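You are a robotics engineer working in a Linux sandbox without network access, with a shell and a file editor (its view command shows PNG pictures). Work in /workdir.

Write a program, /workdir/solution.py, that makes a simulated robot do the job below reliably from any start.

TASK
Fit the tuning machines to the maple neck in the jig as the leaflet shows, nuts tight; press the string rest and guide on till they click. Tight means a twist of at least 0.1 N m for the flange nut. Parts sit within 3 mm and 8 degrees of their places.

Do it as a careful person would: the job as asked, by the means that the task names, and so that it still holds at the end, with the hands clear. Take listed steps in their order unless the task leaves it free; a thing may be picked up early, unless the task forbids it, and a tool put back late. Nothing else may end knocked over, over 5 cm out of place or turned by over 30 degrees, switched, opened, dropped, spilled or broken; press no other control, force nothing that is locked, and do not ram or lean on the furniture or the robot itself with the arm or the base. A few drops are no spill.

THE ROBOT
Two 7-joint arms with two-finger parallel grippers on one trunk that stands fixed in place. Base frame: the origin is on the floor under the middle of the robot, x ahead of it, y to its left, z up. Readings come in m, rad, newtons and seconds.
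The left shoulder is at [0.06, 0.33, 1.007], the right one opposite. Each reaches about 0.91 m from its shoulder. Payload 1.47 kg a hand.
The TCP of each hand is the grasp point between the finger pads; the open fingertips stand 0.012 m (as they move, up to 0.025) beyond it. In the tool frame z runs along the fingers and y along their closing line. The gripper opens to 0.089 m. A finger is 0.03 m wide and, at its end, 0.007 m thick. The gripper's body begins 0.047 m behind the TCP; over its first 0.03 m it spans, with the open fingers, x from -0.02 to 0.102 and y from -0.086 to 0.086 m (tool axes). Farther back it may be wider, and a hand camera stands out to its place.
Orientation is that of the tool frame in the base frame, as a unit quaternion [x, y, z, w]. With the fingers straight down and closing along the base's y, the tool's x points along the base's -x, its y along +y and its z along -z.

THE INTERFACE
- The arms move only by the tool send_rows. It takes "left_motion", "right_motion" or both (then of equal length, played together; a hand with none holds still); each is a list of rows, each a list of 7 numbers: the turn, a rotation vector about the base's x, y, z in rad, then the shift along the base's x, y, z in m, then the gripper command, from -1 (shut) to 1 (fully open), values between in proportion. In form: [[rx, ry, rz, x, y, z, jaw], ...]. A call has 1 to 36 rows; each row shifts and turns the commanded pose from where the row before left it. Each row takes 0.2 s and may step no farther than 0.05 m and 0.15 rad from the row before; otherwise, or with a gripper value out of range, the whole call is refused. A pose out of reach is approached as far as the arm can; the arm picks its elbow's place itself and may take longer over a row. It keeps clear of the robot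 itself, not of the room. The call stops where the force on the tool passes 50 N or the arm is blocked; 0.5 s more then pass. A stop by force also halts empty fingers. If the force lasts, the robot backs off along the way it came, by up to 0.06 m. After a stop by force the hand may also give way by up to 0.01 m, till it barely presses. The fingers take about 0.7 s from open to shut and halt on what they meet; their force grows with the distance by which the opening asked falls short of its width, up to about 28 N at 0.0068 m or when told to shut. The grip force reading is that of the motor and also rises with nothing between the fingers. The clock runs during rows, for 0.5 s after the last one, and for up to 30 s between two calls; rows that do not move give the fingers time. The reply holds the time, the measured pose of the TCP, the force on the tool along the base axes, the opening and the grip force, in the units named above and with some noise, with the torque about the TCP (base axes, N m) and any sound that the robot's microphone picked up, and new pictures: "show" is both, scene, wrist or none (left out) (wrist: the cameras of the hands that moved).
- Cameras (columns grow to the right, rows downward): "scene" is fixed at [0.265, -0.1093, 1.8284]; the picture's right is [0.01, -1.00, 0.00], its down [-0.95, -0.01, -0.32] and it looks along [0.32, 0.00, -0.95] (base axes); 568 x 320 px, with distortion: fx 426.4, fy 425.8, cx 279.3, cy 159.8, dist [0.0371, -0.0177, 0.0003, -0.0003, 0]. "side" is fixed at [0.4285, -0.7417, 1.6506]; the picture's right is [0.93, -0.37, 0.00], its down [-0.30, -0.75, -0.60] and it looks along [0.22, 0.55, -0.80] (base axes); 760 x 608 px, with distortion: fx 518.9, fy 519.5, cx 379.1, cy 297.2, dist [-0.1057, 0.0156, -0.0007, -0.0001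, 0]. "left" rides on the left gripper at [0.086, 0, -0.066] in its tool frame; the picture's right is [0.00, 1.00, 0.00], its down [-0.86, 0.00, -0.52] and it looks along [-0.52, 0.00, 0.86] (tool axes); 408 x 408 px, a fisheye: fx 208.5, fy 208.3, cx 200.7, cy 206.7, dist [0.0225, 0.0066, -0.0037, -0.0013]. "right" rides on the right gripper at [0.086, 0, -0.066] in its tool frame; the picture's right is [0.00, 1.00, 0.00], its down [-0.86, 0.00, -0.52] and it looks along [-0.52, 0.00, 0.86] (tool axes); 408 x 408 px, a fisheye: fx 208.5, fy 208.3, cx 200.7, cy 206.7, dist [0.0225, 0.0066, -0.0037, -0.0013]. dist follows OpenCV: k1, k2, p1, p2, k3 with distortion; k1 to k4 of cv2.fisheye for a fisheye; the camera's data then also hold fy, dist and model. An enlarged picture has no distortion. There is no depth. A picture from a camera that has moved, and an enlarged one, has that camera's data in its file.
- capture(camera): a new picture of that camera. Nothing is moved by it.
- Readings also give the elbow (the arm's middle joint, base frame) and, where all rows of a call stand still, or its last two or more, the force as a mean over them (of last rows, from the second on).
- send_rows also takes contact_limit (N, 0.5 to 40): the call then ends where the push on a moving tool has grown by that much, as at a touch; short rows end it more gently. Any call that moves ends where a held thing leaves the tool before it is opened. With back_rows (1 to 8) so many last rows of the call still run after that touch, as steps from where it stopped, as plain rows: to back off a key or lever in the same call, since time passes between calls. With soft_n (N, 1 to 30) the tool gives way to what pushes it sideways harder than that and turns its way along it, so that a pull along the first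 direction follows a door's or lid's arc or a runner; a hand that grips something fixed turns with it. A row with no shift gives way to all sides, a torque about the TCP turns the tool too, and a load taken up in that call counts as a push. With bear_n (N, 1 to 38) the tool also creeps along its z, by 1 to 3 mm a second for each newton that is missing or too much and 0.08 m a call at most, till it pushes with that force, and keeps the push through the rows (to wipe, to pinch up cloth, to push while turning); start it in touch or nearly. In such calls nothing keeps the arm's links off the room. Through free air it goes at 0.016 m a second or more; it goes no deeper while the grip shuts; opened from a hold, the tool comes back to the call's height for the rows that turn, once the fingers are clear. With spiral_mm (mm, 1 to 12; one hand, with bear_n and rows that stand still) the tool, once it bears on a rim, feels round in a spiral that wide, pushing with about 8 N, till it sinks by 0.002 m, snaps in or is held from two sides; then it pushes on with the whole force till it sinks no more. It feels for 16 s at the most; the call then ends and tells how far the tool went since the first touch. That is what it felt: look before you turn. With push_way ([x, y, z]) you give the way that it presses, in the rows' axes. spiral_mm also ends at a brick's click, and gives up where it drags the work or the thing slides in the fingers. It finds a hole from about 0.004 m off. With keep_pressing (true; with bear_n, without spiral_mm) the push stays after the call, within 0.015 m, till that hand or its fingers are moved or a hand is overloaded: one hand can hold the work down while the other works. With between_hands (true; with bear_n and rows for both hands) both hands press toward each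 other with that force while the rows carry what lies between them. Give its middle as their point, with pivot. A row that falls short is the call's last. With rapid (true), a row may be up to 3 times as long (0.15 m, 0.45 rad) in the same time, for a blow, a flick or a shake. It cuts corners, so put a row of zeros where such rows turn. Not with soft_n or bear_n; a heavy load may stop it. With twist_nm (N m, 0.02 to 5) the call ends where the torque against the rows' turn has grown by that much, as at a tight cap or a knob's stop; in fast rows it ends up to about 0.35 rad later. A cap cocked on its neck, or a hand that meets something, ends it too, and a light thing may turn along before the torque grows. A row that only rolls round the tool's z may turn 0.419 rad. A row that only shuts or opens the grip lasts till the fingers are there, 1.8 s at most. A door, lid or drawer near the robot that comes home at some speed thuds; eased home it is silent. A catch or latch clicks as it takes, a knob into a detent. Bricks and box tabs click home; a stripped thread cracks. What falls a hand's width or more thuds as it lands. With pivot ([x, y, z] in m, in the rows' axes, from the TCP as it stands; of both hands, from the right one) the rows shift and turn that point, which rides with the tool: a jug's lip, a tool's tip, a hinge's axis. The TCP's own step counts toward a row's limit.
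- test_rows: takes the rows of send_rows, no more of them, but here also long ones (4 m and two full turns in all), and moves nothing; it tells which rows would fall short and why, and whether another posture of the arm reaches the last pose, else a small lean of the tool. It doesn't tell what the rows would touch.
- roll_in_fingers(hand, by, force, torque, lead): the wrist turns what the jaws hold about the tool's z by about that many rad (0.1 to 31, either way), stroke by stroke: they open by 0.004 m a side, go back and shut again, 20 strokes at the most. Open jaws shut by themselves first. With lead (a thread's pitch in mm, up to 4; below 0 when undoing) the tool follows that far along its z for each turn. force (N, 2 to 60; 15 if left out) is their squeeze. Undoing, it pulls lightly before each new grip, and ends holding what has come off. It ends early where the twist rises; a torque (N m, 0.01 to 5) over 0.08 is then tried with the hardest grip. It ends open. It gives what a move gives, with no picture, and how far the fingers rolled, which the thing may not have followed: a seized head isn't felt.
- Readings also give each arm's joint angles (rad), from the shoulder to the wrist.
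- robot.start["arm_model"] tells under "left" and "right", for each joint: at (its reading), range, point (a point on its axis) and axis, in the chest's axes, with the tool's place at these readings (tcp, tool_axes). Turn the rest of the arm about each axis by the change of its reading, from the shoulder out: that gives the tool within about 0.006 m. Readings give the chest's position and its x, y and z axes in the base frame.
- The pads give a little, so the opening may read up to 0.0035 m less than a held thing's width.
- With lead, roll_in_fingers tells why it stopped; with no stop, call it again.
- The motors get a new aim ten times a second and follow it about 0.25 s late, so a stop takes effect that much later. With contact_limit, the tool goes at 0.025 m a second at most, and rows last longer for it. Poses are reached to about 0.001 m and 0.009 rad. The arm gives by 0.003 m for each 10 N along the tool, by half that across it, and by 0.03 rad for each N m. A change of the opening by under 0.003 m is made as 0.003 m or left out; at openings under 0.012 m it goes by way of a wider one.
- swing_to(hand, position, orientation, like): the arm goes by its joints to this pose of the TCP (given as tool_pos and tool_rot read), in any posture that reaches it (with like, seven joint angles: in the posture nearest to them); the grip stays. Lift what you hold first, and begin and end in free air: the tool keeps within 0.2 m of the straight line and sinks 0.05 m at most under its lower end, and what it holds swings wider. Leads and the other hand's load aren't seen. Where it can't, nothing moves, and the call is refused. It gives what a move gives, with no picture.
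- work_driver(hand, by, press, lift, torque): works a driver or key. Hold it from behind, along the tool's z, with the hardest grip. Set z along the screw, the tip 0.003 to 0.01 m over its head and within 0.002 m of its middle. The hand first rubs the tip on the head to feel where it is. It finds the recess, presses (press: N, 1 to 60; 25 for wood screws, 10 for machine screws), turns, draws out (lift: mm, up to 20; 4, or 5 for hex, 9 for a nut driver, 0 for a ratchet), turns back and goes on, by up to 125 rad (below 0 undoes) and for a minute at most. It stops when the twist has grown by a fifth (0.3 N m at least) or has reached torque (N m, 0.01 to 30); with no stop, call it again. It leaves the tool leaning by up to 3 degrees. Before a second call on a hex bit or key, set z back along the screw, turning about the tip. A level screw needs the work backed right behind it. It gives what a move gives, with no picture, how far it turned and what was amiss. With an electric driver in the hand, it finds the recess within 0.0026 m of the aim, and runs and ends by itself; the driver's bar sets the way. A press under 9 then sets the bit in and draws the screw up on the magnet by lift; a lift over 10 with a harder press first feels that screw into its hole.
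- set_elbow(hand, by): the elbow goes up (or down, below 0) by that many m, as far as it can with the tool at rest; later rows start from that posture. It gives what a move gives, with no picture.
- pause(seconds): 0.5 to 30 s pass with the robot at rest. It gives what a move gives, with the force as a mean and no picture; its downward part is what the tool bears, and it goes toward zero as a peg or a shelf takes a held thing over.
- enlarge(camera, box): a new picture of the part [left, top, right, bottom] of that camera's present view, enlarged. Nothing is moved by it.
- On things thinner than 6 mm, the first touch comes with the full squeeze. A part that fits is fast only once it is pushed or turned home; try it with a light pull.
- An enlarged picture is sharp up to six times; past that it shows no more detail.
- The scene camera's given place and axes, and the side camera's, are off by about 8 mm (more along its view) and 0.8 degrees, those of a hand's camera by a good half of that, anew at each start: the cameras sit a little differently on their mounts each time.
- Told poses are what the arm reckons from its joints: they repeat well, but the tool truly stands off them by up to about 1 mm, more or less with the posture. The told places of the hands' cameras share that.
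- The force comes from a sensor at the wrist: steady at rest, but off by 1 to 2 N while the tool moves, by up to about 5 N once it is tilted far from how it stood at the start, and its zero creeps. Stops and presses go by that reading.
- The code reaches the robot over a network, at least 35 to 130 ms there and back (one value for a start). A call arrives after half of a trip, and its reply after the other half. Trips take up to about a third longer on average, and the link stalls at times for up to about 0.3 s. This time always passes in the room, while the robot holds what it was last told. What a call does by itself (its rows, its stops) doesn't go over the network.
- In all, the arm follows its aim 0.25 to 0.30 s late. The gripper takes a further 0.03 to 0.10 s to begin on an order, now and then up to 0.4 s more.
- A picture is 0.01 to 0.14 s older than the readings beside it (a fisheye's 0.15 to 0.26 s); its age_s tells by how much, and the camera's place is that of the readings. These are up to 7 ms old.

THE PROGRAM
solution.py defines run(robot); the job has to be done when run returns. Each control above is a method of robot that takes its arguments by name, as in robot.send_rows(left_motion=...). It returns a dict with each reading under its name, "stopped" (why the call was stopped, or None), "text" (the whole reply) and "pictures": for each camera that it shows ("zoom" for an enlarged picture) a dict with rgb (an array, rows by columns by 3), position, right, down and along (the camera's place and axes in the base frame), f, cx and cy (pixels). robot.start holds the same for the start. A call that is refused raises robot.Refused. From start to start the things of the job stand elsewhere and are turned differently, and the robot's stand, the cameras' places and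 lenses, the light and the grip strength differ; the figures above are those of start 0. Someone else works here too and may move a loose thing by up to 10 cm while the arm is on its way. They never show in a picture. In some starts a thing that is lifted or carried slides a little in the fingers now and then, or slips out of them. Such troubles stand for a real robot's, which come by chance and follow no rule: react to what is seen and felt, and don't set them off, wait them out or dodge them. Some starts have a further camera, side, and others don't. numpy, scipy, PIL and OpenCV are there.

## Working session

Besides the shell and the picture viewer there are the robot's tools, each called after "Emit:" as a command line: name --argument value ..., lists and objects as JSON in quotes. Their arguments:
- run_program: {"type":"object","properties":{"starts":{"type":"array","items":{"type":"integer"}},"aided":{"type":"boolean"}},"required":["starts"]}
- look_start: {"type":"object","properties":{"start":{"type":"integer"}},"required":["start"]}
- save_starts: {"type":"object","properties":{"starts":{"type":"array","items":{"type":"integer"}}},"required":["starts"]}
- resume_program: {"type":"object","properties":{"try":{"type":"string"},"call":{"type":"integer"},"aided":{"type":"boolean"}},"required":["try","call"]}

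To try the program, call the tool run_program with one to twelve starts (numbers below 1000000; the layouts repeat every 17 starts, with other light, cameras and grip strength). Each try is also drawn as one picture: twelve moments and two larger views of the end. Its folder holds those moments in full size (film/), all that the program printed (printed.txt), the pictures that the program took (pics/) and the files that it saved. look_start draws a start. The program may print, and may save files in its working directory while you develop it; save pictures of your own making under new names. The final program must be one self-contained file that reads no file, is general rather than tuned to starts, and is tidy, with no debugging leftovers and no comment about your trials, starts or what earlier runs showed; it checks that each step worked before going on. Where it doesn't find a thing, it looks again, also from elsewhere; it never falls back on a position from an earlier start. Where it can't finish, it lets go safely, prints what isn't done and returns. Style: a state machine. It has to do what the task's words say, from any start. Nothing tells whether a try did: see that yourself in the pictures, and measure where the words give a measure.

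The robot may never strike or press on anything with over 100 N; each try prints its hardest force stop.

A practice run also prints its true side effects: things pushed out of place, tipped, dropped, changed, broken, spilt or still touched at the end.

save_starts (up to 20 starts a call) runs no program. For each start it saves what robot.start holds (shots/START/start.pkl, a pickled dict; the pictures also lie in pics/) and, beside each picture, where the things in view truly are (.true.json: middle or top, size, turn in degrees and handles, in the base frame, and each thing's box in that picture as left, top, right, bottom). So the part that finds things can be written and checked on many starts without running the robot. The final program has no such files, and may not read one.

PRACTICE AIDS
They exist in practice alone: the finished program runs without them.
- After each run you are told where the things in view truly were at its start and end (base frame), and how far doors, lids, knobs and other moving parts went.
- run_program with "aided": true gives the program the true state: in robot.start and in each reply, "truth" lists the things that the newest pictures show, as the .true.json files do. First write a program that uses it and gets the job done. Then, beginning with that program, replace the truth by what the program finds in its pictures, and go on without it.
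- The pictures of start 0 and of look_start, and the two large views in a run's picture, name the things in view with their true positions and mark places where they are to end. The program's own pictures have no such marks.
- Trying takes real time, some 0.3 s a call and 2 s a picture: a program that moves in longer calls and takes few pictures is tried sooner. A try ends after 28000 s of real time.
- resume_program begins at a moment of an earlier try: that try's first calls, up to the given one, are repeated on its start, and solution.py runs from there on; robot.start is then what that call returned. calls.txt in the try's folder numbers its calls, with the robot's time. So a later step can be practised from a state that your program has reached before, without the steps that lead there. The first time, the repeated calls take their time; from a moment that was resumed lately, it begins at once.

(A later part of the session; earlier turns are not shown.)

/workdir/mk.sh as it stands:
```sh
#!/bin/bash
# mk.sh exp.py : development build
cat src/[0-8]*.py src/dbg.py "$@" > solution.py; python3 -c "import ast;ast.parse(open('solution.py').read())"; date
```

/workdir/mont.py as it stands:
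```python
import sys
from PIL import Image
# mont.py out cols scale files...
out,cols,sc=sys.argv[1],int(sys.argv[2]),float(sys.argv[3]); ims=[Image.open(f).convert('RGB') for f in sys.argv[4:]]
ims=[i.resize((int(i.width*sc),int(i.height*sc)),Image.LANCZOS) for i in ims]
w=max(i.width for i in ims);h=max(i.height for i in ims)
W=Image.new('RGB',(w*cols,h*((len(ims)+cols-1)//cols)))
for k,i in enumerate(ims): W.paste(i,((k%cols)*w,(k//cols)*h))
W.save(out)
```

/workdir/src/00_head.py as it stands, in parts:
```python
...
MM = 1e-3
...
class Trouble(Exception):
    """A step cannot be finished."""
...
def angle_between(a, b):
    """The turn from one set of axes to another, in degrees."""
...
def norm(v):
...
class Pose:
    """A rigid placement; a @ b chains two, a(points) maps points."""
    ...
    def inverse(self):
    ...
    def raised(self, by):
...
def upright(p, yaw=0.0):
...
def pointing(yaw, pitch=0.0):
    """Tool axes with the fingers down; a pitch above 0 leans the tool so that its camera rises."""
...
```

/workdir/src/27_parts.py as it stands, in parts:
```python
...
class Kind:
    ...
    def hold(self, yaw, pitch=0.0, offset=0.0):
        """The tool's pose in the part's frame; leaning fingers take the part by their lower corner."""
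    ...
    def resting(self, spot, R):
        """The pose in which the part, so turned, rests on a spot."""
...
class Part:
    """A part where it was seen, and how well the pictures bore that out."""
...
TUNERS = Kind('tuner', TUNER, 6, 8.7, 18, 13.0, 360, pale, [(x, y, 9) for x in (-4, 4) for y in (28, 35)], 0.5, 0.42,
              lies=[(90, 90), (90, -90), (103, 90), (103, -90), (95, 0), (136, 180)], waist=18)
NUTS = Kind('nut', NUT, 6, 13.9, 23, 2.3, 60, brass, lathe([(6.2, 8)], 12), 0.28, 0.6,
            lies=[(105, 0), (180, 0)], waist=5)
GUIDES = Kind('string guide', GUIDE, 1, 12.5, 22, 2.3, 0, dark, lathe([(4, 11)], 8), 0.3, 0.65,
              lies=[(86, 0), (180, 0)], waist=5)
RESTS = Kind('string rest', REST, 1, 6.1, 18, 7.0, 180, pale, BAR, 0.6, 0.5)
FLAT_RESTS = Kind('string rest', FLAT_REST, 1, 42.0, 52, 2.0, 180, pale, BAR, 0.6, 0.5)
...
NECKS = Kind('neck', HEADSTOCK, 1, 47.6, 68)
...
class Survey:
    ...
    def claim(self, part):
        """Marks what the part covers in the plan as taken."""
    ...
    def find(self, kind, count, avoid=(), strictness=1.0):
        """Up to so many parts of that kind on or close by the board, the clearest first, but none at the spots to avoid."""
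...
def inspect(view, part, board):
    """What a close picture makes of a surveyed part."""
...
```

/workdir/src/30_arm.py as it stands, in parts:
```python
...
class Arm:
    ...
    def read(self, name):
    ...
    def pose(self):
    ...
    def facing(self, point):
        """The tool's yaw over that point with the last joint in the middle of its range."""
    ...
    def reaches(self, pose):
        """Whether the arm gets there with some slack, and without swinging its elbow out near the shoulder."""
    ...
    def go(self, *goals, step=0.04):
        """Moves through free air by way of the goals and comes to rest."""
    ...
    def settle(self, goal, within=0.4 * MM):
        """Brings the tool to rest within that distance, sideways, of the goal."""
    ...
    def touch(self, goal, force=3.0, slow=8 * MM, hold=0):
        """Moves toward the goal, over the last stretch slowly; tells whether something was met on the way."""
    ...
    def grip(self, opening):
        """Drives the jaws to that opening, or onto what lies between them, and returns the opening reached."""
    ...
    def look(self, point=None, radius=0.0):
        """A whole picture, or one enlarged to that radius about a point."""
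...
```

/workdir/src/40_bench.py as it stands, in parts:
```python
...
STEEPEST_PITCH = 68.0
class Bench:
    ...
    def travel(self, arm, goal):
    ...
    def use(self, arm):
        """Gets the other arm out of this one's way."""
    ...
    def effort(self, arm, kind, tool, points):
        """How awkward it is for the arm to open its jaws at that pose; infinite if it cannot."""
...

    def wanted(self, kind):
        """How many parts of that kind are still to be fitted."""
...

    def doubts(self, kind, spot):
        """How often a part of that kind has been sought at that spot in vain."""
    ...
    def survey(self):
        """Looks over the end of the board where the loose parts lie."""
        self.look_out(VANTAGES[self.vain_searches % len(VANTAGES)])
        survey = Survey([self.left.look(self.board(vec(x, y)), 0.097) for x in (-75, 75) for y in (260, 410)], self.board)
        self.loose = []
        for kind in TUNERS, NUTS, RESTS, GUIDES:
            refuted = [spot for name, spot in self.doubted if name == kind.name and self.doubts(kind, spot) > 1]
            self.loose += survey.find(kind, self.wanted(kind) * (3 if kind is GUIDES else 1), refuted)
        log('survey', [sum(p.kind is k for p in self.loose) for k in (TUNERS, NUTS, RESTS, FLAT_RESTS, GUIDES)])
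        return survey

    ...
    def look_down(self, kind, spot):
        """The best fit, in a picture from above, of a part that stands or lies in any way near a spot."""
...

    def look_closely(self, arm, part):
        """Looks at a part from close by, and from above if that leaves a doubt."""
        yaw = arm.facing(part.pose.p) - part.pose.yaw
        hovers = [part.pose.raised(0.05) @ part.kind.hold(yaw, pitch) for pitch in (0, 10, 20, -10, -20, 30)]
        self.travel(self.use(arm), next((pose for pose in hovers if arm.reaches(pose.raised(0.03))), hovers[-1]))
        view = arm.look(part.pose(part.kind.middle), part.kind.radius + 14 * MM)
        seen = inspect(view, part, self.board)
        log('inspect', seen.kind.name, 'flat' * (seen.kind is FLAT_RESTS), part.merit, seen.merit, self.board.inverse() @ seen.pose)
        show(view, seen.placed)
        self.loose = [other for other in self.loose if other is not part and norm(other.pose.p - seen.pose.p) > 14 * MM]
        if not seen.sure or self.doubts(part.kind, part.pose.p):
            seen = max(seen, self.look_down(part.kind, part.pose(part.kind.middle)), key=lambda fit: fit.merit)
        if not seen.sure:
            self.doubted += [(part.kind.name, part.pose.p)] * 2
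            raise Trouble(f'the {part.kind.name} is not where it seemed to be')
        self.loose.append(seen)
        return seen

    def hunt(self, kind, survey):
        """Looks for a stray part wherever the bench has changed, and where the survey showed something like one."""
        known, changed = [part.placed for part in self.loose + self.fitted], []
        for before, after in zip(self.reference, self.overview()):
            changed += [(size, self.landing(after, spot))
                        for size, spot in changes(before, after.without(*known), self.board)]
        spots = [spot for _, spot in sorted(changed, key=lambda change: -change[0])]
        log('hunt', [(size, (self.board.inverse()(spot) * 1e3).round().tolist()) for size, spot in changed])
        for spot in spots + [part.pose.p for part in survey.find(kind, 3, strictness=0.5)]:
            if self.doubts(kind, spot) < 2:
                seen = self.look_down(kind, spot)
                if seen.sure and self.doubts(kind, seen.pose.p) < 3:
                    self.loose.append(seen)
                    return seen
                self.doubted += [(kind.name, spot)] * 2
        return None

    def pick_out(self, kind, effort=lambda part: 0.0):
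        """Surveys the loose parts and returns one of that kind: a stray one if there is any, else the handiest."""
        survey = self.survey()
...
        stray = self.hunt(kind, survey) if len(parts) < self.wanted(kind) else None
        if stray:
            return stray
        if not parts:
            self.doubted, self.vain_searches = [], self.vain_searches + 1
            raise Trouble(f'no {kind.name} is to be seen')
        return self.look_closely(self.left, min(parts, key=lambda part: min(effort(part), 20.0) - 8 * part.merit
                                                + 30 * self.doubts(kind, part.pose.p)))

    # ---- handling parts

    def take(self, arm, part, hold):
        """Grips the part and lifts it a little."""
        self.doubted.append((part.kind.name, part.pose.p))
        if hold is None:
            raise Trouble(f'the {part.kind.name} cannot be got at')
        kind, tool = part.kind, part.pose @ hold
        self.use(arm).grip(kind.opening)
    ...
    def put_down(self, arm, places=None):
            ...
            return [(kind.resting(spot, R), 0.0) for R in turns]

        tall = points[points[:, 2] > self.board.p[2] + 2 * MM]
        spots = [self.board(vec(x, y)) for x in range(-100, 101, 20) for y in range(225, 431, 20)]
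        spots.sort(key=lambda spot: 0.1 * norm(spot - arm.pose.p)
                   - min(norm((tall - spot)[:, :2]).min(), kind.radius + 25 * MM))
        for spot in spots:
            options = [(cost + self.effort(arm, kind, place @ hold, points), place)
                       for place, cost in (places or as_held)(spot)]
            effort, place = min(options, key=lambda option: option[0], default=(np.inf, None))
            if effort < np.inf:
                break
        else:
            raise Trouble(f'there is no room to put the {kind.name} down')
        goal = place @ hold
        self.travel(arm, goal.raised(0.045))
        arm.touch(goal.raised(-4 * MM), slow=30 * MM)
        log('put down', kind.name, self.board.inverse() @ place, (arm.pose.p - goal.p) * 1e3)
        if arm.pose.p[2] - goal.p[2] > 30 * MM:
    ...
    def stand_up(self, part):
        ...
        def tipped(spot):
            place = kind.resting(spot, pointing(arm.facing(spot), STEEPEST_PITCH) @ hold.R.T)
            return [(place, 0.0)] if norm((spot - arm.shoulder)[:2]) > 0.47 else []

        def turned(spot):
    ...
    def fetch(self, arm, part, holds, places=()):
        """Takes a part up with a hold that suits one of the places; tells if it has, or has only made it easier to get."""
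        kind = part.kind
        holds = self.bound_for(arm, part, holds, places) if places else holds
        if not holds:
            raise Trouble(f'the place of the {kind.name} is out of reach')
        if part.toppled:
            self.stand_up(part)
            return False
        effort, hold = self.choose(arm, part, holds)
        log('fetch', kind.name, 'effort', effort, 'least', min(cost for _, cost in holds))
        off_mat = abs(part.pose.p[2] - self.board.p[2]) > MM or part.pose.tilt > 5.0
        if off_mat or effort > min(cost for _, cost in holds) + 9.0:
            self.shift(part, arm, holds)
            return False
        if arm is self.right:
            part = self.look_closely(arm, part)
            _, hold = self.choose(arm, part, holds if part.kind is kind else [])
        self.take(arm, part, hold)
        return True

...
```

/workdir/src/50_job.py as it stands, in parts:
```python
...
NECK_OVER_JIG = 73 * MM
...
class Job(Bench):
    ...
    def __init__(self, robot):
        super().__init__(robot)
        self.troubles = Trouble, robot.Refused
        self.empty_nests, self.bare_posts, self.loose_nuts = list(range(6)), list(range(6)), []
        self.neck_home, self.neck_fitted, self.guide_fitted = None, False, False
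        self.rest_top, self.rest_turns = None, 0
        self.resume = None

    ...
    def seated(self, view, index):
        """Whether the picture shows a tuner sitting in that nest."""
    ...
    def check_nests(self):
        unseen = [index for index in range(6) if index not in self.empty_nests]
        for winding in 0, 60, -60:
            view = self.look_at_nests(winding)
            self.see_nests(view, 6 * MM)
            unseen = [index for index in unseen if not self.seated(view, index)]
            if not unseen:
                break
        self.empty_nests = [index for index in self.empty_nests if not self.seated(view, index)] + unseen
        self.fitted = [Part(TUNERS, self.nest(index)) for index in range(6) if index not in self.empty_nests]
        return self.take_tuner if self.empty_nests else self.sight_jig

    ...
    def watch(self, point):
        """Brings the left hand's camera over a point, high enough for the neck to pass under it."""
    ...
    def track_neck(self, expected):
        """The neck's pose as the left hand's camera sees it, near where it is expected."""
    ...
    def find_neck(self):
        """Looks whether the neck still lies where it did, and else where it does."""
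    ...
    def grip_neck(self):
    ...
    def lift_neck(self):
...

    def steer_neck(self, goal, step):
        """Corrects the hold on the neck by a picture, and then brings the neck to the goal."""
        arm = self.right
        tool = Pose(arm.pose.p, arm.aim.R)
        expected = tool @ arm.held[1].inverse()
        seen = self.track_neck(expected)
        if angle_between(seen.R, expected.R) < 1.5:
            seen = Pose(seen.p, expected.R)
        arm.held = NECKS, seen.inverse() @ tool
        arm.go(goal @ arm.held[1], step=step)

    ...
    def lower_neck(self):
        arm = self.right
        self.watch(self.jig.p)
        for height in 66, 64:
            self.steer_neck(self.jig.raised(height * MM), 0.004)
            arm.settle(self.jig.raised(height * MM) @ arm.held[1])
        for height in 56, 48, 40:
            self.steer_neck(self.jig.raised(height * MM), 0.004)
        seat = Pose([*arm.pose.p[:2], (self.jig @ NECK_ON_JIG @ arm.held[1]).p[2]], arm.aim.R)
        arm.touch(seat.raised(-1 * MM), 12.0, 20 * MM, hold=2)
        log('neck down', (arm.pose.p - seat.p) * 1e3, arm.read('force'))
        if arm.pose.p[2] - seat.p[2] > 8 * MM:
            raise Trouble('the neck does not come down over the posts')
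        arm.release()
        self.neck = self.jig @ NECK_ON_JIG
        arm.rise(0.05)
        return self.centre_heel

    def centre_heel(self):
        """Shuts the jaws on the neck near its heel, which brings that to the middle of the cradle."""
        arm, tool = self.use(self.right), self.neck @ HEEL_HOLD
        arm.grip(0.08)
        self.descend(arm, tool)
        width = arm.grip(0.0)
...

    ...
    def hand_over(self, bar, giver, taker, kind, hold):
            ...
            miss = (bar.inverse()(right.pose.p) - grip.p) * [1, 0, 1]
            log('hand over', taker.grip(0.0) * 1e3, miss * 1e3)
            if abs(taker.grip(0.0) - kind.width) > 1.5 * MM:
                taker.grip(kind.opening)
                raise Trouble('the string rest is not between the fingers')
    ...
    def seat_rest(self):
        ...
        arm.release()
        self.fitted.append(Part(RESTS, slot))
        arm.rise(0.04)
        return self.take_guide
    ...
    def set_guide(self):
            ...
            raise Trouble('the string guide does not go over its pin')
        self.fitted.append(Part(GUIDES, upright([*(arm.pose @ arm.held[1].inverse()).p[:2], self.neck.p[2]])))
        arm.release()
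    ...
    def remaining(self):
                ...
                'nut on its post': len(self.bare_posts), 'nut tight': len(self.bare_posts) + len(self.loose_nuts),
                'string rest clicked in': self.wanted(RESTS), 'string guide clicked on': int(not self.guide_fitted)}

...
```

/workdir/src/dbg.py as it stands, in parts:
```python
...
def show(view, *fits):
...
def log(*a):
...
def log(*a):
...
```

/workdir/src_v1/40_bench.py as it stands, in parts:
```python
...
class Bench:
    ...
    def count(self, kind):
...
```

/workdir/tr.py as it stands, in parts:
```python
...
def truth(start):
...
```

```bash
cd /workdir; grep -h track runs/034_*/log.txt runs/033_*/log.txt| python3 -c "
import sys,re,numpy as np
A=np.array([[float(x) for x in re.findall(r'> \[([^\]]*)\]',l)[0].split(',')] for l in sys.stdin]); print(len(A), np.abs(A).max(0), A.std(0), np.sort(np.linalg.norm(A,axis=1))[-8:])"
python3 - <<'EOF'
def rep(a,b):
    global s
    assert s.count(a)==1,(a,s.count(a))
    s=s.replace(a,b)
s=open('/workdir/src/50_job.py').read()
rep("upright([*(arm.pose @ arm.held[1].inverse()).p[:2], self.neck.p[2]])))","goal @ arm.held[1].inverse()))")
i=s.index("    def steer_neck"); j=s.index("        seat = Pose(")
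s=s[:i]+'''    def steer_neck(self, height):
        """The tool's pose that brings the held neck, as a picture shows it now, that high over the jig."""
        arm, goal = self.right, self.jig.raised(height)
        seen = self.track_neck(arm.pose @ arm.held[1].inverse())
        arm.held = NECKS, seen.inverse() @ arm.pose
        if angle_between(seen.R, goal.R) > 1.2:
            return goal @ arm.held[1]
        return Pose(arm.pose.p + goal.p - seen.p, arm.aim.R)

    def take_neck(self):
        self.use(self.left)
        self.find_neck()
        self.grip_neck()
        self.lift_neck()
        self.right.go(self.steer_neck(NECK_OVER_JIG), step=0.02)
        return self.lower_neck

    def lower_neck(self):
        arm = self.right
        self.watch(self.jig.p)
        for height in 66, 64:
            arm.settle(self.steer_neck(height * MM))
        for height in 56, 48, 40:
            if arm.touch(self.steer_neck(height * MM), 12.0, hold=3):
                raise Trouble('the neck does not go over the posts')
'''+s[j:]
rep("        self.empty_nests = [index for index in self.empty_nests if not self.seated(view, index)] + unseen\n","        self.empty_nests += unseen\n")
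rep('''            log('hand over', taker.grip(0.0) * 1e3, miss * 1e3)
            if abs(taker.grip(0.0) - kind.width) > 1.5 * MM:
''','''            width = taker.grip(0.0)
            log('hand over', width * 1e3, miss * 1e3)
            if abs(width - kind.width) > 1.5 * MM:
''')
s=s.replace("arm.grip(0.08)","arm.grip(0.076)")
open('/workdir/src/50_job.py','w').write(s)

s=open('/workdir/src/40_bench.py').read()
rep('''        self.loose = []
        for kind in TUNERS, NUTS, RESTS, GUIDES:
            refuted = [spot for name, spot in self.doubted if name == kind.name and self.doubts(kind, spot) > 1]
            self.loose += survey.find(kind, self.wanted(kind) * (3 if kind is GUIDES else 1), refuted)
''','''        self.loose = [part for part in self.loose if part.toppled and self.doubts(part.kind, part.pose.p) < 2]
        for part in self.loose:
            survey.claim(part)
        for kind in TUNERS, NUTS, RESTS, GUIDES:
            refuted = [spot for name, spot in self.doubted if name == kind.name and self.doubts(kind, spot) > 1]
            self.loose += survey.find(kind, self.missing(kind) * (3 if kind is GUIDES else 1), refuted)
''')
rep('''    def wanted(self, kind):
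        """How many parts of that kind are still to be fitted."""
        return kind.count - sum(part.kind in kind.guises for part in self.fitted)
''','''    def missing(self, kind):
        """How many parts of that kind are neither fitted nor known to lie about."""
        return kind.count - sum(part.kind in kind.guises for part in self.fitted + self.loose)
''')
rep('"""Looks over the end of the board where the loose parts lie."""','"""Looks over the end of the board where the loose parts lie; those that have fallen over are kept in mind."""')
i=s.index("    def look_closely"); j=s.index("    def hunt")
s=s[:i]+'''    def look_closely(self, arm, part):
        """What a picture from close by makes of a standing part."""
        yaw = arm.facing(part.pose.p) - part.pose.yaw
        hovers = [part.pose.raised(0.05) @ part.kind.hold(yaw, pitch) for pitch in (0, 10, 20, -10, -20, 30)]
        self.travel(self.use(arm), next((pose for pose in hovers if arm.reaches(pose.raised(0.03))), hovers[-1]))
        view = arm.look(part.pose(part.kind.middle), part.kind.radius + 14 * MM)
        seen = inspect(view, part, self.board)
        log('inspect', seen.kind.name, 'flat' * (seen.kind is FLAT_RESTS), part.merit, seen.merit, self.board.inverse() @ seen.pose)
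        show(view, seen.placed)
        return seen

    def confirm(self, arm, part):
        """Makes sure of a part and its pose: from close by, and from above if it has fallen over or there is a doubt."""
        seen = Part(part.kind, part.pose, 0.0) if part.toppled else self.look_closely(arm, part)
        self.loose = [other for other in self.loose if other is not part and norm(other.pose.p - seen.pose.p) > 14 * MM]
        if not seen.sure or self.doubts(part.kind, part.pose.p):
            seen = max(seen, self.look_down(part.kind, part.pose(part.kind.middle)), key=lambda fit: fit.merit)
        if not seen.sure:
            self.doubted += [(part.kind.name, part.pose.p)] * 2
            raise Trouble(f'the {part.kind.name} is not where it seemed to be')
        self.loose.append(seen)
        return seen

'''+s[j:]
i=s.index("    def pick_out"); j=s.index("    # ---- handling parts")
s=s[:i]+'''    def pick_out(self, kind, effort=lambda part: 0.0):
        """Surveys the loose parts and returns the handiest of that kind; fallen ones wait till the mat is clearer."""
        def rank(part):
            return 100 if part.toppled else min(effort(part), 20.0) - 8 * part.merit + 30 * self.doubts(kind, part.pose.p)

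        survey = self.survey()
        stray = self.hunt(kind, survey) if self.missing(kind) > 0 else None
        if stray and not stray.toppled:
            return stray
        parts = [part for part in self.loose if part.kind in kind.guises]
        if not parts:
            self.doubted, self.vain_searches = [], self.vain_searches + 1
            raise Trouble(f'no {kind.name} is to be seen')
        return self.confirm(self.left, min(parts, key=rank))

'''+s[j:]
rep("part = self.look_closely(arm, part)\n","part = self.confirm(arm, part)\n")
rep('''            place = kind.resting(spot, pointing(arm.facing(spot), STEEPEST_PITCH) @ hold.R.T)
            return [(place, 0.0)] if norm((spot - arm.shoulder)[:2]) > 0.47 else []
''','''            return [(kind.resting(spot, pointing(arm.facing(spot), STEEPEST_PITCH) @ hold.R.T), 0.0)]
''')
rep('''                       for place, cost in (places or as_held)(spot)]
''','''                       for place, cost in (places or as_held)(spot)
                       if norm((tall - place(kind.middle))[:, :2]).min() > 0.9 * kind.radius]
''')
open('/workdir/src/40_bench.py','w').write(s)
s=open('/workdir/src/50_job.py').read()
rep("'string rest clicked in': self.wanted(RESTS), ","'string rest clicked in': int(not self.rest_fitted),\n                ")
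rep("self.neck_home, self.neck_fitted, self.guide_fitted = None, False, False\n        self.rest_top, self.rest_turns = None, 0","self.neck_fitted = self.rest_fitted = self.guide_fitted = False\n        self.neck_home, self.rest_top, self.rest_turns = None, None, 0")
rep("        self.fitted.append(Part(RESTS, slot))\n","        self.rest_fitted = True\n        self.fitted.append(Part(RESTS, slot))\n")
open('/workdir/src/50_job.py','w').write(s)
EOF
./mk.sh
```

```text
60 [0.6 0.8 0.7] [0.24369836 0.25238309 0.40414519] [0.82462113 0.82462113 0.82462113 0.83066239 0.8660254  0.87177979
 0.96953597 0.98488578]
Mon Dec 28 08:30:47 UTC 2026
```

```bash
cd /workdir; sed -i 's/angle_between(seen.R, goal.R) > 1.2/angle_between(seen.R, goal.R) > 1.5/' src/50_job.py; ./mk.sh
```

```text
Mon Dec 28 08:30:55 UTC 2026
```

Emit:
run_program --starts '[69]' --aided true

```text
start 69: the program ran to its end; ended at 2666 s after 1538 calls; force stops 0; side effects: none; picture: runs/037_start69/film.png
truly, at the start (base frame, m): tuning machine middle [0.412, 0.19, 0.781], turned -19.0 degrees; tuning machine middle [0.561, 0.222, 0.781], turned 150.0 degrees; tuning machine middle [0.564, 0.291, 0.781], turned -6.0 degrees; tuning machine middle [0.482, 0.254, 0.781], turned -94.0 degrees; tuning machine middle [0.479, 0.215, 0.781], turned 87.0 degrees; tuning machine middle [0.488, 0.092, 0.781], turned 27.0 degrees; maple neck middle [0.387, -0.273, 0.784], turned -90.0 degrees; flange nut middle [0.514, 0.328, 0.758], turned 52.0 degrees; flange nut middle [0.5, 0.157, 0.763], turned -139.0 degrees; flange nut middle [0.42, 0.14, 0.763], turned 13.0 degrees; flange nut middle [0.4, 0.283, 0.763], turned 82.0 degrees; flange nut middle [0.351, 0.245,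 0.763], turned -124.0 degrees; flange nut middle [0.343, 0.181, 0.763], turned 176.0 degrees; bone string rest middle [0.333, 0.129, 0.762], turned 174.0 degrees; string guide middle [0.387, 0.132, 0.765], turned -90.0 degrees; neck kit board middle [0.465, -0.14, 0.76], turned -90.0 degrees
truly, at the end (base frame, m): tuning machine middle [0.467, 0.115, 0.788], turned -76.0 degrees; tuning machine middle [0.381, 0.132, 0.793], turned 104.0 degrees; tuning machine middle [0.444, 0.192, 0.788], turned -75.0 degrees; tuning machine middle [0.456, 0.153, 0.788], turned -76.0 degrees; tuning machine middle [0.393, 0.094, 0.793], turned 104.0 degrees; tuning machine middle [0.369, 0.17, 0.793], turned 104.0 degrees; maple neck middle [0.487, -0.08, 0.793], turned -73.0 degrees; flange nut middle [0.384, 0.174, 0.8], turned -125.0 degrees; flange nut middle [0.453, 0.112, 0.797], turned -147.0 degrees; flange nut middle [0.396, 0.136, 0.8], turned -28.0 degrees; flange nut middle [0.442, 0.15, 0.797], turned 146.0 degrees; flange nut middle [0.408, 0.097, 0.8], turned -136.0 degrees; flange nut middle [0.43, 0.188, 0.797], turned 176.0 degrees; bone string rest middle [0.487, 0.092, 0.762], turned -125.0 degrees; string guide middle [0.388, 0.132, 0.765], turned -91.0 degrees; neck jig middle [0.518, -0.27, 0.776], turned -90.0 degrees
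take_nut: the nut is not where it seemed to be
take_nut: the nut has slipped out of the fingers
seat_rest: the string rest has slipped out of the fingers
take_rest: the string rest has slipped out of the fingers
take_rest: something is in the way of the left hand
take_rest: something is in the way of the left hand
take_rest: something is in the way of the left hand
take_rest: something is in the way of the left hand
take_rest: something is in the way of the left hand
take_rest: something is in the way of the left hand
take_rest: the string rest cannot be got at
take_rest: something is in the way of the left hand
take_rest: something is in the way of the left hand
take_rest: something is in the way of the left hand
take_rest: the string rest cannot be got at
take_rest: the string rest cannot be got at
take_rest: something is in the way of the left hand
take_rest: something is in the way of the left hand
take_rest: the string rest is not where it seemed to be
take_rest: the string rest cannot be got at
take_rest: something is in the way of the right hand
Not done: string rest clicked in (1), string guide clicked on (1)
```

```bash
cd /workdir; grep -v -e '  seated' -e '  lie' -e twists runs/037_start69/log.txt | cut -c1-200 | awk 'NR<=12 || NR>75' | head -190
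```

```text
   0 c0 v0 STATE find_work
  11 c6 v3 STATE calibrate_left
  47 c22 v9 calibrated left [-9.1, -3.7, 4.0] miss 0.14 n 6 <[387.3, -40.7, 785.6] yaw 0.1 tilt 0.0> error -3.97
  47 c22 v9 STATE calibrate_right
  87 c40 v15 calibrated right [1.1, 1.2, 2.9] miss 0.10 n 6 <[386.8, -39.6, 785.4] yaw 0.1 tilt 0.0> error -2.90
  87 c40 v15 STATE find_jig
  95 c44 v16 nests 0.93 <[0.6, -1.3, 0.0] yaw 0.1 tilt 0.0>
 102 c49 v18 STATE take_tuner
 107 c55 v22 survey [6, 6, 0, 1, 1]
 115 c57 v23 inspect tuner  0.73 0.56 <[-57.4, 316.4, 0.0] yaw -19.0 tilt 0.0>
 115 c57 v23 fetch tuner effort 0.55 least 0.21
 124 c61 v23 take tuner width 8.80 winding 25.09 lean 0.00 miss [-0.3, -0.2, 0.1]
 376 c199 v67 STATE take_neck
 383 c204 v69 neck 0.71 0.63 <[0.7, -1.4, 0.2] yaw 0.0 tilt 0.8>
 395 c208 v69 neck width 47.60 [-0.3, 0.0, -0.2] 0.22
 399 c211 v70 track 0.80 <[-132.9, 0.3, 74.1] yaw -0.1 tilt 0.6> [-0.4, -0.4, 0.0] [0.0, -0.4, -5.0]
 402 c212 v70 STATE lower_neck
 404 c214 v71 track 0.79 <[0.4, -0.0, 72.4] yaw -0.0 tilt 0.4> [-0.1, -0.4, 0.1] [-0.3, -0.5, -5.1]
 406 c216 v72 track 0.75 <[-0.1, -0.2, 65.7] yaw -0.0 tilt 0.1> [-0.0, -0.1, 0.1] [-0.1, -0.5, -5.1]
 408 c218 v73 track 0.76 <[-0.2, -0.2, 64.1] yaw -0.0 tilt 0.3> [-0.2, -0.1, 0.1] [-0.1, -0.6, -4.9]
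 411 c220 v74 track 0.80 <[-0.3, -0.3, 56.6] yaw 0.0 tilt 0.3> [-0.0, -0.3, 0.1] [0.2, -0.4, -4.9]
 414 c222 v75 track 0.83 <[-0.1, -0.3, 48.0] yaw 0.0 tilt 0.4> [-0.1, -0.4, 0.1] [-0.1, -0.4, -5.0]
 420 c224 v75 neck down [0.1, 0.1, 1.2] [-0.8, -0.9, -0.1]
 424 c226 v75 STATE centre_heel
 436 c232 v75 heel 53.20 [-0.3, -0.2, 0.4] [-0.1, -0.2, 0.6]
 440 c234 v75 STATE check_neck
 450 c237 v75 fretboard at -470 [-0.3, 0.6, 0.3]
 459 c240 v75 fretboard at -150 [0.7, -0.1, 0.2]
 472 c248 v77 STATE take_nut
 477 c254 v81 survey [0, 6, 0, 1, 1]
 482 c256 v82 inspect nut  0.90 0.83 <[35.3, 297.1, 0.0] yaw 40.9 tilt 0.0>
 482 c256 v82 fetch nut effort 1.60 least 1.33
 496 c260 v82 take nut width 14.00 winding -27.46 lean 0.00 miss [-0.0, 0.0, 0.1]
 498 c261 v82 STATE set_nut
 503 c264 v83 held nut 0.73 <[-0.2, 0.6, 0.0] yaw 0.1 tilt 0.0> width 14.00
 503 c264 v83 post or pin 0.68 [0.1, -0.5, 0.0]
 513 c269 v83 down [-0.4, 0.4, 0.0] [-0.1, 0.1, 0.4]
 516 c271 v83 STATE take_nut
 520 c277 v87 survey [0, 5, 0, 1, 1]
 526 c279 v88 inspect nut  0.86 0.09 <[-55.1, 276.5, 0.0] yaw 42.0 tilt 0.0>
 528 c281 v89 look down nut 0.08 <[-72.9, 278.1, 0.0] yaw 1.4 tilt 0.0>
 528 c281 v89 TROUBLE the nut is not where it seemed to be
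 528 c281 v89 STATE recover
 528 c281 v89 STATE take_nut
 533 c287 v93 survey [0, 5, 0, 1, 1]
 539 c289 v94 inspect nut  0.82 0.81 <[-64.3, 423.5, 0.0] yaw 22.4 tilt 0.0>
 539 c289 v94 fetch nut effort 2.60 least 1.33
 554 c293 v94 take nut width 14.00 winding -59.11 lean 8.00 miss [0.5, 0.1, 0.2]
 555 c294 v94 STATE set_nut
 561 c297 v95 held nut 0.77 <[-0.2, 0.6, 0.0] yaw -0.2 tilt 0.0> width 14.00
 561 c297 v95 post or pin 0.66 [0.3, 0.0, 0.0]
 568 c300 v95 down [-0.6, -0.1, 0.2] [0.5, 0.1, 0.2]
 571 c302 v95 STATE take_nut
 575 c308 v99 survey [0, 4, 0, 1, 1]
 581 c310 v100 inspect nut  0.78 0.82 <[-113.4, 385.4, 0.0] yaw 56.5 tilt 0.0>
 581 c310 v100 fetch nut effort 2.67 least 1.33
 595 c314 v100 take nut width 14.00 winding -17.01 lean 0.00 miss [0.4, -0.2, -0.1]
 597 c315 v100 STATE set_nut
 603 c318 v101 held nut 0.72 <[-0.2, 0.6, 0.0] yaw 0.1 tilt 0.0> width 14.00
 603 c318 v101 post or pin 0.65 [-0.1, -0.4, 0.0]
 613 c323 v101 down [-0.0, 0.4, 0.2] [-0.3, 0.6, 0.0]
 616 c325 v101 STATE take_nut
 620 c331 v105 survey [0, 3, 0, 1, 1]
 627 c333 v106 inspect nut  0.62 0.86 <[-121.7, 321.4, 0.0] yaw -3.8 tilt 0.0>
 627 c333 v106 fetch nut effort 2.65 least 1.33
 640 c337 v106 take nut width 14.00 winding -5.88 lean 0.00 miss [0.2, -0.1, 0.0]
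 642 c338 v106 STATE set_nut
 648 c341 v107 held nut 0.77 <[-0.9, 0.3, 0.0] yaw -0.3 tilt 0.0> width 14.00
 648 c341 v107 post or pin 0.62 [0.1, -0.2, 0.0]
 658 c346 v107 down [-0.2, 0.3, 0.1] [-0.4, 0.3, -0.2]
 661 c348 v107 STATE take_nut
 665 c354 v111 survey [0, 2, 0, 1, 1]
 671 c356 v112 inspect nut  0.33 0.79 <[-94.8, 197.7, 0.0] yaw 73.8 tilt 0.0>
 671 c356 v112 fetch nut effort 1.89 least 1.33
 686 c360 v112 take nut width 14.00 winding 25.24 lean 0.00 miss [0.2, -0.0, 0.6]
 688 c361 v112 STATE set_nut
 693 c364 v113 held nut 0.73 <[-0.1, 0.6, 0.0] yaw 0.3 tilt 0.0> width 14.00
 693 c364 v113 post or pin 0.64 [0.6, -0.1, 0.0]
 699 c367 v113 down [-0.1, 0.3, -0.5] [-0.4, 0.3, -0.2]
 702 c369 v113 STATE take_nut
 706 c375 v117 survey [0, 1, 0, 1, 1]
 712 c377 v118 inspect nut  0.33 0.73 <[49.2, 466.1, -3.6] yaw -1.6 tilt 37.0>
 712 c377 v118 fetch nut effort 13.90 least 1.33
 729 c381 v118 take nut width 17.20 winding 89.09 lean 0.00 miss [-0.3, -0.1, 0.0]
 737 c383 v118 heard thud
 737 c383 v118 stopped stopped in row 26 (left hand): the held thing left the tool; the commanded pose is now the measured one
 737 c383 v118 TROUBLE the nut has slipped out of the fingers
 737 c383 v118 STATE recover
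 739 c384 v118 STATE take_nut
 743 c390 v122 survey [0, 1, 0, 1, 1]
 749 c392 v123 inspect nut  0.85 0.82 <[86.3, 407.3, 0.0] yaw 12.9 tilt 0.0>
 749 c392 v123 fetch nut effort 1.55 least 1.33
 763 c396 v123 take nut width 14.00 winding -9.64 lean 0.00 miss [-0.1, -0.3, 0.4]
 765 c397 v123 STATE set_nut
 771 c400 v124 held nut 0.77 <[-1.1, 0.4, 0.0] yaw -0.0 tilt 0.0> width 14.00
 771 c400 v124 post or pin 0.59 [0.9, 0.2, 0.0]
 781 c405 v124 down [-0.1, 0.1, 0.0] [-0.1, 0.2, 0.1]
 784 c407 v124 STATE tighten_nut
 787 c410 v125 nut on post left 0 0.75 <[-0.3, -0.0, 6.0] yaw 45.1 tilt 0.0>
 960 c509 v125 not tight 10.00 0.67
1058 c593 v125 not tight 10.88 0.00
1082 c612 v125 not tight 7.73 0.00
1100 c628 v125 tight idle 1.24 gap 0.00 width 14.40
1104 c630 v125 STATE tighten_nut
1110 c633 v126 nut on post left 0 0.79 <[0.1, 0.4, 6.0] yaw 30.1 tilt 0.0>
1270 c722 v126 tight idle 0.99 gap 0.67 width 14.40
1274 c724 v126 STATE tighten_nut
1281 c727 v127 nut on post left 0 0.76 <[0.1, 0.0, 6.0] yaw 44.6 tilt 0.0>
1438 c812 v127 tight idle 2.13 gap 0.00 width 14.40
1442 c814 v127 STATE tighten_nut
1447 c817 v128 nut on post left 0 0.74 <[0.3, 0.1, 6.0] yaw 0.1 tilt 0.0>
1623 c916 v128 tight idle 1.99 gap 0.67 width 14.40
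1627 c918 v128 STATE tighten_nut
1634 c921 v129 nut on post left 0 0.77 <[0.3, 0.5, 6.0] yaw 44.6 tilt 0.0>
1806 c1022 v129 not tight 10.73 0.67
1888 c1091 v129 not tight 10.85 0.00
1911 c1110 v129 not tight 4.98 0.00
1923 c1120 v129 tight idle 2.01 gap 0.00 width 14.40
1926 c1122 v129 STATE tighten_nut
1933 c1125 v130 nut on post left 0 0.80 <[0.3, 0.4, 6.0] yaw 0.1 tilt 0.0>
2096 c1213 v130 tight idle 1.36 gap 0.67 width 14.40
2099 c1215 v130 STATE take_rest
2105 c1221 v134 survey [0, 0, 0, 1, 2]
2110 c1223 v135 inspect string rest flat 0.81 0.70 <[-131.8, 269.6, 0.0] yaw 15.5 tilt 0.0>
2110 c1223 v135 fetch string rest effort 0.41 least 0.00
2120 c1227 v135 take string rest width 42.00 winding -37.97 lean 0.00 miss [0.3, -0.1, 0.0]
2122 c1228 v135 STATE pass_rest
2144 c1237 v135 hand over 5.60 [0.7, 0.0, 0.3]
2147 c1239 v135 STATE seat_rest
2159 c1244 v136 held string rest 0.50 <[0.4, -0.9, 0.0] yaw 3.8 tilt 0.0> width 5.20
2159 c1244 v136 slot 0.79 <[0.0, 0.7, 0.0] yaw 0.0 tilt 0.0>
2162 c1246 v136 fretboard 7.73
2169 c1250 v136 TROUBLE the string rest has slipped out of the fingers
2169 c1250 v136 STATE recover
2171 c1251 v136 STATE take_rest
2178 c1259 v140 survey [0, 0, 0, 0, 1]
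2185 c1262 v142 hunt [(147, [80.0, 79.0, 41.0]), (139, [69.0, 158.0, 41.0]), (120, [86.0, 118.0, 41.0]), (107, [31.0, 30.0, 41.0]), (81, [48.0, 60.0, 41.0]), (48, [-150.0, 265.0, -9.0]), (66, [55.0, 1
2192 c1264 v143 look down string rest 0.41 <[93.3, 112.0, 15.0] yaw 90.1 tilt 0.0>
2195 c1266 v144 look down string rest 0.47 <[88.7, 180.5, 0.0] yaw 179.8 tilt 0.0>
2198 c1268 v145 look down string rest 0.35 <[92.8, 135.4, 15.0] yaw 98.2 tilt 0.0>
2201 c1270 v146 look down string rest 0.59 <[54.0, 13.8, 41.0] yaw -0.5 tilt 0.0>
2201 c1270 v146 fetch string rest effort 0.45 least 0.00
2210 c1274 v146 take string rest width 43.20 winding -45.52 lean 0.00 miss [1.0, 0.1, 0.6]
2215 c1276 v146 heard thud
2215 c1276 v146 stopped stopped in row 8 (left hand): the held thing left the tool; the commanded pose is now the measured one
2215 c1276 v146 TROUBLE the string rest has slipped out of the fingers
2215 c1276 v146 STATE recover
2215 c1276 v146 STATE take_rest
2218 c1282 v150 survey [0, 0, 0, 1, 3]
2224 c1284 v151 inspect string rest flat 0.78 0.95 <[21.9, 232.4, 0.0] yaw 135.9 tilt 0.0>
2224 c1284 v151 fetch string rest effort 1.77 least 0.00
2231 c1287 v151 blocked [0.9, -0.9, 38.5] [1.0, -0.2, 0.3]
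2231 c1287 v151 TROUBLE something is in the way of the left hand
2231 c1287 v151 STATE recover
2233 c1288 v151 STATE take_rest
2237 c1294 v155 survey [0, 0, 0, 1, 3]
2242 c1296 v156 inspect string rest flat 0.80 0.92 <[22.2, 232.6, 0.0] yaw 135.9 tilt 0.0>
2245 c1298 v157 look down string rest 0.93 <[22.6, 232.3, 0.0] yaw 135.7 tilt 0.0>
2245 c1298 v157 fetch string rest effort 2.07 least 0.00
2252 c1301 v157 blocked [1.9, -0.0, 34.7] [1.5, 0.0, 1.3]
2252 c1301 v157 TROUBLE something is in the way of the left hand
2252 c1301 v157 STATE recover
2254 c1302 v157 STATE take_rest
2259 c1308 v161 survey [0, 0, 0, 0, 3]
2266 c1311 v163 hunt [(145, [-40.0, 170.0, 0.0]), (148, [-10.0, 246.0, 0.0]), (140, [-84.0, 271.0, 0.0]), (139, [-10.0, 326.0, 0.0]), (133, [52.0, 49.0, 41.0]), (132, [4.0, 176.0, 15.0]), (148, [-36.0
2273 c1313 v164 look down string rest 0.65 <[16.9, 238.2, 0.0] yaw 135.8 tilt 0.0>
2273 c1313 v164 fetch string rest effort 0.87 least 0.00
2280 c1316 v164 blocked [1.9, 0.9, 47.4] [0.8, 0.5, 1.2]
2280 c1316 v164 TROUBLE something is in the way of the left hand
2280 c1316 v164 STATE recover
2282 c1317 v164 STATE take_rest
2286 c1323 v168 survey [0, 0, 0, 0, 3]
2292 c1326 v170 hunt [(147, [-38.0, 164.0, 0.0]), (146, [-86.0, 270.0, 0.0]), (146, [-14.0, 244.0, 0.0]), (144, [-26.0, 286.0, 0.0]), (142, [-44.0, 328.0, 0.0]), (134, [4.0, 179.0, 15.0]), (147, [-88.
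2299 c1328 v171 look down string rest 0.43 <[-33.5, 192.1, 0.0] yaw 17.4 tilt 0.0>
2302 c1330 v172 look down string rest 0.60 <[-81.2, 249.3, 0.0] yaw 108.4 tilt 0.0>
2302 c1330 v172 fetch string rest effort inf least 0.00
2309 c1333 v172 blocked [0.1, -0.5, 34.3] [0.2, 0.9, 0.0]
2309 c1333 v172 TROUBLE something is in the way of the left hand
2309 c1333 v172 STATE recover
2311 c1334 v172 STATE take_rest
2314 c1340 v176 survey [0, 0, 0, 0, 3]
2320 c1343 v178 hunt [(146, [-14.0, 244.0, 0.0]), (145, [-40.0, 174.0, 0.0]), (145, [-92.0, 268.0, 0.0]), (139, [-18.0, 286.0, 0.0]), (139, [25.0, 24.0, 41.0]), (141, [52.0, 46.0, 41.0]), (148, [-36.0
2328 c1345 v179 look down string rest 0.61 <[-84.2, 249.5, 0.0] yaw 107.9 tilt 0.0>
2328 c1345 v179 fetch string rest effort inf least 0.00
2335 c1348 v179 blocked [0.3, -1.1, 17.2] [0.2, 0.0, 0.4]
2335 c1348 v179 TROUBLE something is in the way of the left hand
2335 c1348 v179 STATE recover
2337 c1349 v179 STATE take_rest
2341 c1355 v183 survey [0, 0, 0, 0, 3]
2347 c1358 v185 hunt [(144, [-38.0, 174.0, 0.0]), (147, [-4.0, 244.0, 0.0]), (141, [-44.0, 332.0, 0.0]), (141, [-16.0, 294.0, 0.0]), (131, [22.0, 23.0, 41.0]), (131, [3.0, 179.0, 15.0]), (146, [-2.0, 
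```

View /workdir/runs/037_start69/film.png

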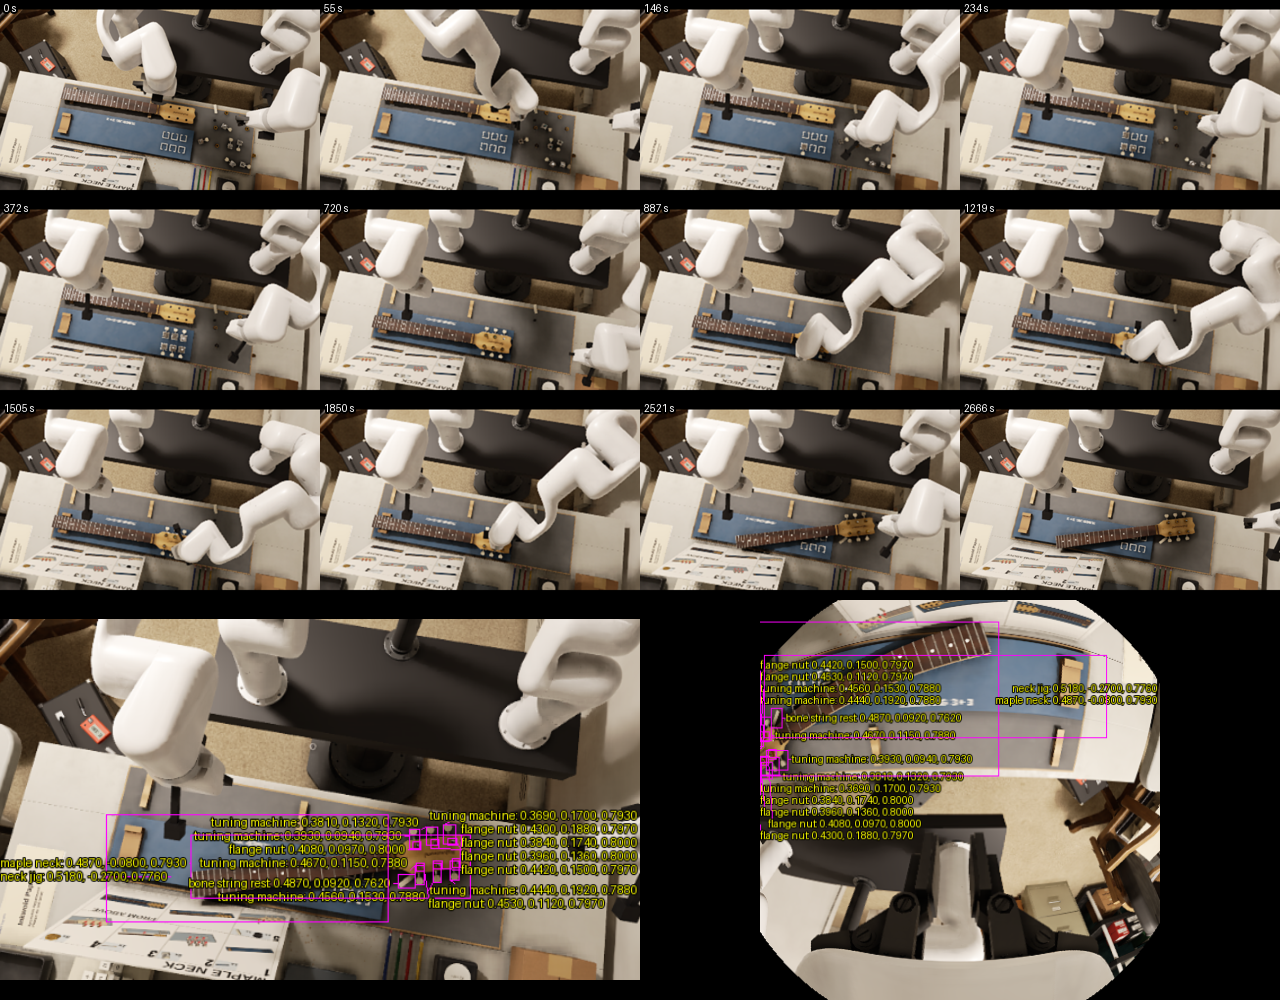

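```bash
cd /workdir; ls -l --time-style=full-iso runs/037_start69/{solution.py,calls.txt,log.txt,film.png} | cut -c30-; sed -n 410,470p runs/037_start69/calls.txt | awk '{printf "%s:%s:%s ", $1,$2,substr($4,1,4)}'; echo; grep -e twists -e tight runs/037_start69/log.txt | head -40; python3 - <<'EOF'
for l in open('/workdir/runs/037_start69/truth.txt'):
    n,r=l.split(' ',1)
    if 1220<int(n)<1286:
        print(n,[t for t in eval(r) if t[0] in('bone s','maple ')])
EOF
python3 mont.py pics/a.png 3 0.6 runs/037_start69/o{135,136,146,151}.jpg runs/037_start69/v{141,142}.jpg
```

```text
163 1970-01-01 00:00:00.000000000 +0000 runs/037_start69/calls.txt
961 1970-01-01 00:00:00.000000000 +0000 runs/037_start69/film.png
193 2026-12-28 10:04:23.247088127 +0000 runs/037_start69/log.txt
478 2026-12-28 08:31:36.130589617 +0000 runs/037_start69/solution.py
410:787.5:enla 411:791.9:send 412:794.3:send 413:795.8:send 414:797.6:send 415:798.7:paus 416:799.8:paus 417:801.0:paus 418:802.1:paus 419:803.2:paus 420:804.4:send 421:805.7:send 422:810.1:send 423:812.1:send 424:815.3:send 425:816.6:send 426:820.0:send 427:821.2:send 428:824.5:send 429:825.7:send 430:829.7:send 431:831.7:send 432:835.0:send 433:836.2:send 434:839.9:send 435:841.1:send 436:844.4:send 437:845.6:send 438:848.9:send 439:850.1:send 440:853.3:send 441:854.6:send 442:857.8:send 443:859.0:send 444:862.3:send 445:863.7:send 446:867.9:send 447:869.9:send 448:873.1:send 449:874.4:send 450:881.8:send 451:883.8:send 452:887.1:send 453:888.3:send 454:896.0:send 455:898.0:send 456:899.3:send 457:900.5:send 458:901.8:send 459:903.0:send 460:904.3:send 461:905.5:send 462:906.8:send 463:907.9:paus 464:909.0:paus 465:910.1:paus 466:911.2:paus 467:912.3:paus 468:913.5:send 469:914.7:paus 470:915.8:paus 
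 784 c407 v124 STATE tighten_nut
 803 c419 v125 twists [1.0, 2.0, 2.0, 1.0, 1.0]
 912 c467 v125 twists [13.0, 11.0, 9.0, 8.0, 7.0]
 919 c473 v125 twists [14.0, 8.0, 8.0, 8.0, 10.0]
 926 c479 v125 twists [10.0, 11.0, 13.0, 12.0, 9.0]
 933 c485 v125 twists [12.0, 13.0, 13.0, 6.0, 10.0]
 940 c491 v125 twists [16.0, 13.0, 11.0, 12.0, 12.0]
 946 c497 v125 twists [13.9, 13.9, 9.9, 10.9, 9.9]
 953 c503 v125 twists [16.0, 12.0, 14.0, 9.0, 12.0]
 960 c509 v125 twists [17.0, 14.0, 13.0, 12.0, 11.0]
 960 c509 v125 not tight 10.00 0.67
 974 c519 v125 twists [17.0, 14.0, 11.0, 12.0, 11.0]
 981 c525 v125 twists [17.0, 14.0, 12.0, 12.0, 11.0]
 988 c531 v125 twists [16.0, 12.0, 11.0, 9.0, 10.0]
 995 c537 v125 twists [16.0, 13.0, 12.0, 10.0, 10.0]
1002 c543 v125 twists [14.0, 13.0, 12.0, 10.0, 9.0]
1008 c549 v125 twists [14.0, 11.0, 10.0, 10.0, 11.0]
1015 c555 v125 twists [14.0, 12.0, 11.0, 10.0, 10.0]
1022 c561 v125 twists [15.0, 13.0, 10.0, 10.0, 9.0]
1029 c567 v125 twists [13.0, 11.0, 11.0, 10.0, 10.0]
1036 c573 v125 twists [13.0, 10.0, 9.0, 8.0, 8.0]
1042 c579 v125 twists [14.0, 11.0, 9.0, 10.0, 11.0]
1049 c585 v125 twists [13.0, 10.0, 8.0, 8.0, 9.0]
1056 c591 v125 twists [13.0, 11.0, 9.0, 9.0, 9.0]
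1058 c593 v125 not tight 10.88 0.00
1082 c612 v125 not tight 7.73 0.00
1093 c622 v125 twists [16.0, 15.0, 13.0, 12.0, 9.0]
1100 c628 v125 twists [19.0, 16.0, 13.0, 13.0, 11.0]
1100 c628 v125 tight idle 1.24 gap 0.00 width 14.40
1104 c630 v125 STATE tighten_nut
1127 c643 v126 twists [2.0, 2.0, 2.0, 1.0, 2.0]
1235 c691 v126 twists [11.0, 6.0, 7.0, 9.0, 2.0]
1243 c698 v126 twists [9.0, 9.0, 11.0, 7.0, 6.0]
1250 c704 v126 twists [13.0, 11.0, 10.0, 10.0, 10.0]
1257 c710 v126 twists [14.0, 13.0, 8.0, 11.0, 11.0]
1264 c716 v126 twists [16.0, 14.0, 11.0, 12.0, 11.0]
1270 c722 v126 twists [27.0, 16.0, 12.0, 13.0, 10.0]
1270 c722 v126 tight idle 0.99 gap 0.67 width 14.40
1274 c724 v126 STATE tighten_nut
1301 c738 v127 twists [1.0, -0.0, 1.0, 1.0, 0.0]
1221 [('maple ', [0.52, -0.274, 0.799], -90.0, 0), ('bone s', [0.333, 0.129, 0.762], 174.0, 90)]
1223 [('maple ', [0.52, -0.274, 0.799], -90.0, 0), ('bone s', [0.333, 0.129, 0.762], 174.0, 90)]
1244 [('maple ', [0.52, -0.274, 0.799], -90.0, 0), ('bone s', [0.52, -0.14, 0.826], 90.0, 169)]
1256 [('maple ', [0.52, -0.274, 0.799], -90.0, 0), ('bone s', [0.519, -0.139, 0.812], 90.0, 180)]
1257 [('maple ', [0.52, -0.274, 0.799], -90.0, 0), ('bone s', [0.519, -0.139, 0.812], 90.0, 180)]
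1258 [('maple ', [0.52, -0.274, 0.799], -90.0, 0), ('bone s', [0.519, -0.139, 0.812], 90.0, 180)]
1259 [('maple ', [0.52, -0.274, 0.799], -90.0, 0), ('bone s', [0.519, -0.139, 0.812], 90.0, 180)]
1260 [('maple ', [0.52, -0.274, 0.799], -90.0, 0), ('bone s', [0.519, -0.139, 0.812], 90.0, 180)]
1262 [('maple ', [0.52, -0.274, 0.799], -90.0, 0), ('bone s', [0.519, -0.139, 0.812], 90.0, 180)]
1264 [('maple ', [0.52, -0.274, 0.799], -90.0, 0), ('bone s', [0.519, -0.139, 0.812], 90.0, 180)]
1266 [('maple ', [0.52, -0.274, 0.799], -90.0, 0), ('bone s', [0.519, -0.139, 0.812], 90.0, 180)]
1268 [('maple ', [0.52, -0.274, 0.799], -90.0, 0), ('bone s', [0.519, -0.139, 0.812], 90.0, 180)]
1270 [('maple ', [0.52, -0.274, 0.799], -90.0, 0), ('bone s', [0.519, -0.139, 0.812], 90.0, 180)]
1279 [('maple ', [0.488, -0.079, 0.793], -73.0, 3), ('bone s', [0.487, 0.092, 0.762], -11.0, 90)]
1280 [('maple ', [0.488, -0.079, 0.793], -73.0, 3), ('bone s', [0.487, 0.092, 0.762], -11.0, 90)]
1281 [('maple ', [0.488, -0.079, 0.793], -73.0, 3), ('bone s', [0.487, 0.092, 0.762], -11.0, 90)]
1282 [('maple ', [0.488, -0.079, 0.793], -73.0, 3), ('bone s', [0.487, 0.092, 0.762], -11.0, 90)]
1284 [('maple ', [0.488, -0.079, 0.793], -73.0, 3), ('bone s', [0.487, 0.092, 0.762], -11.0, 90)]
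```

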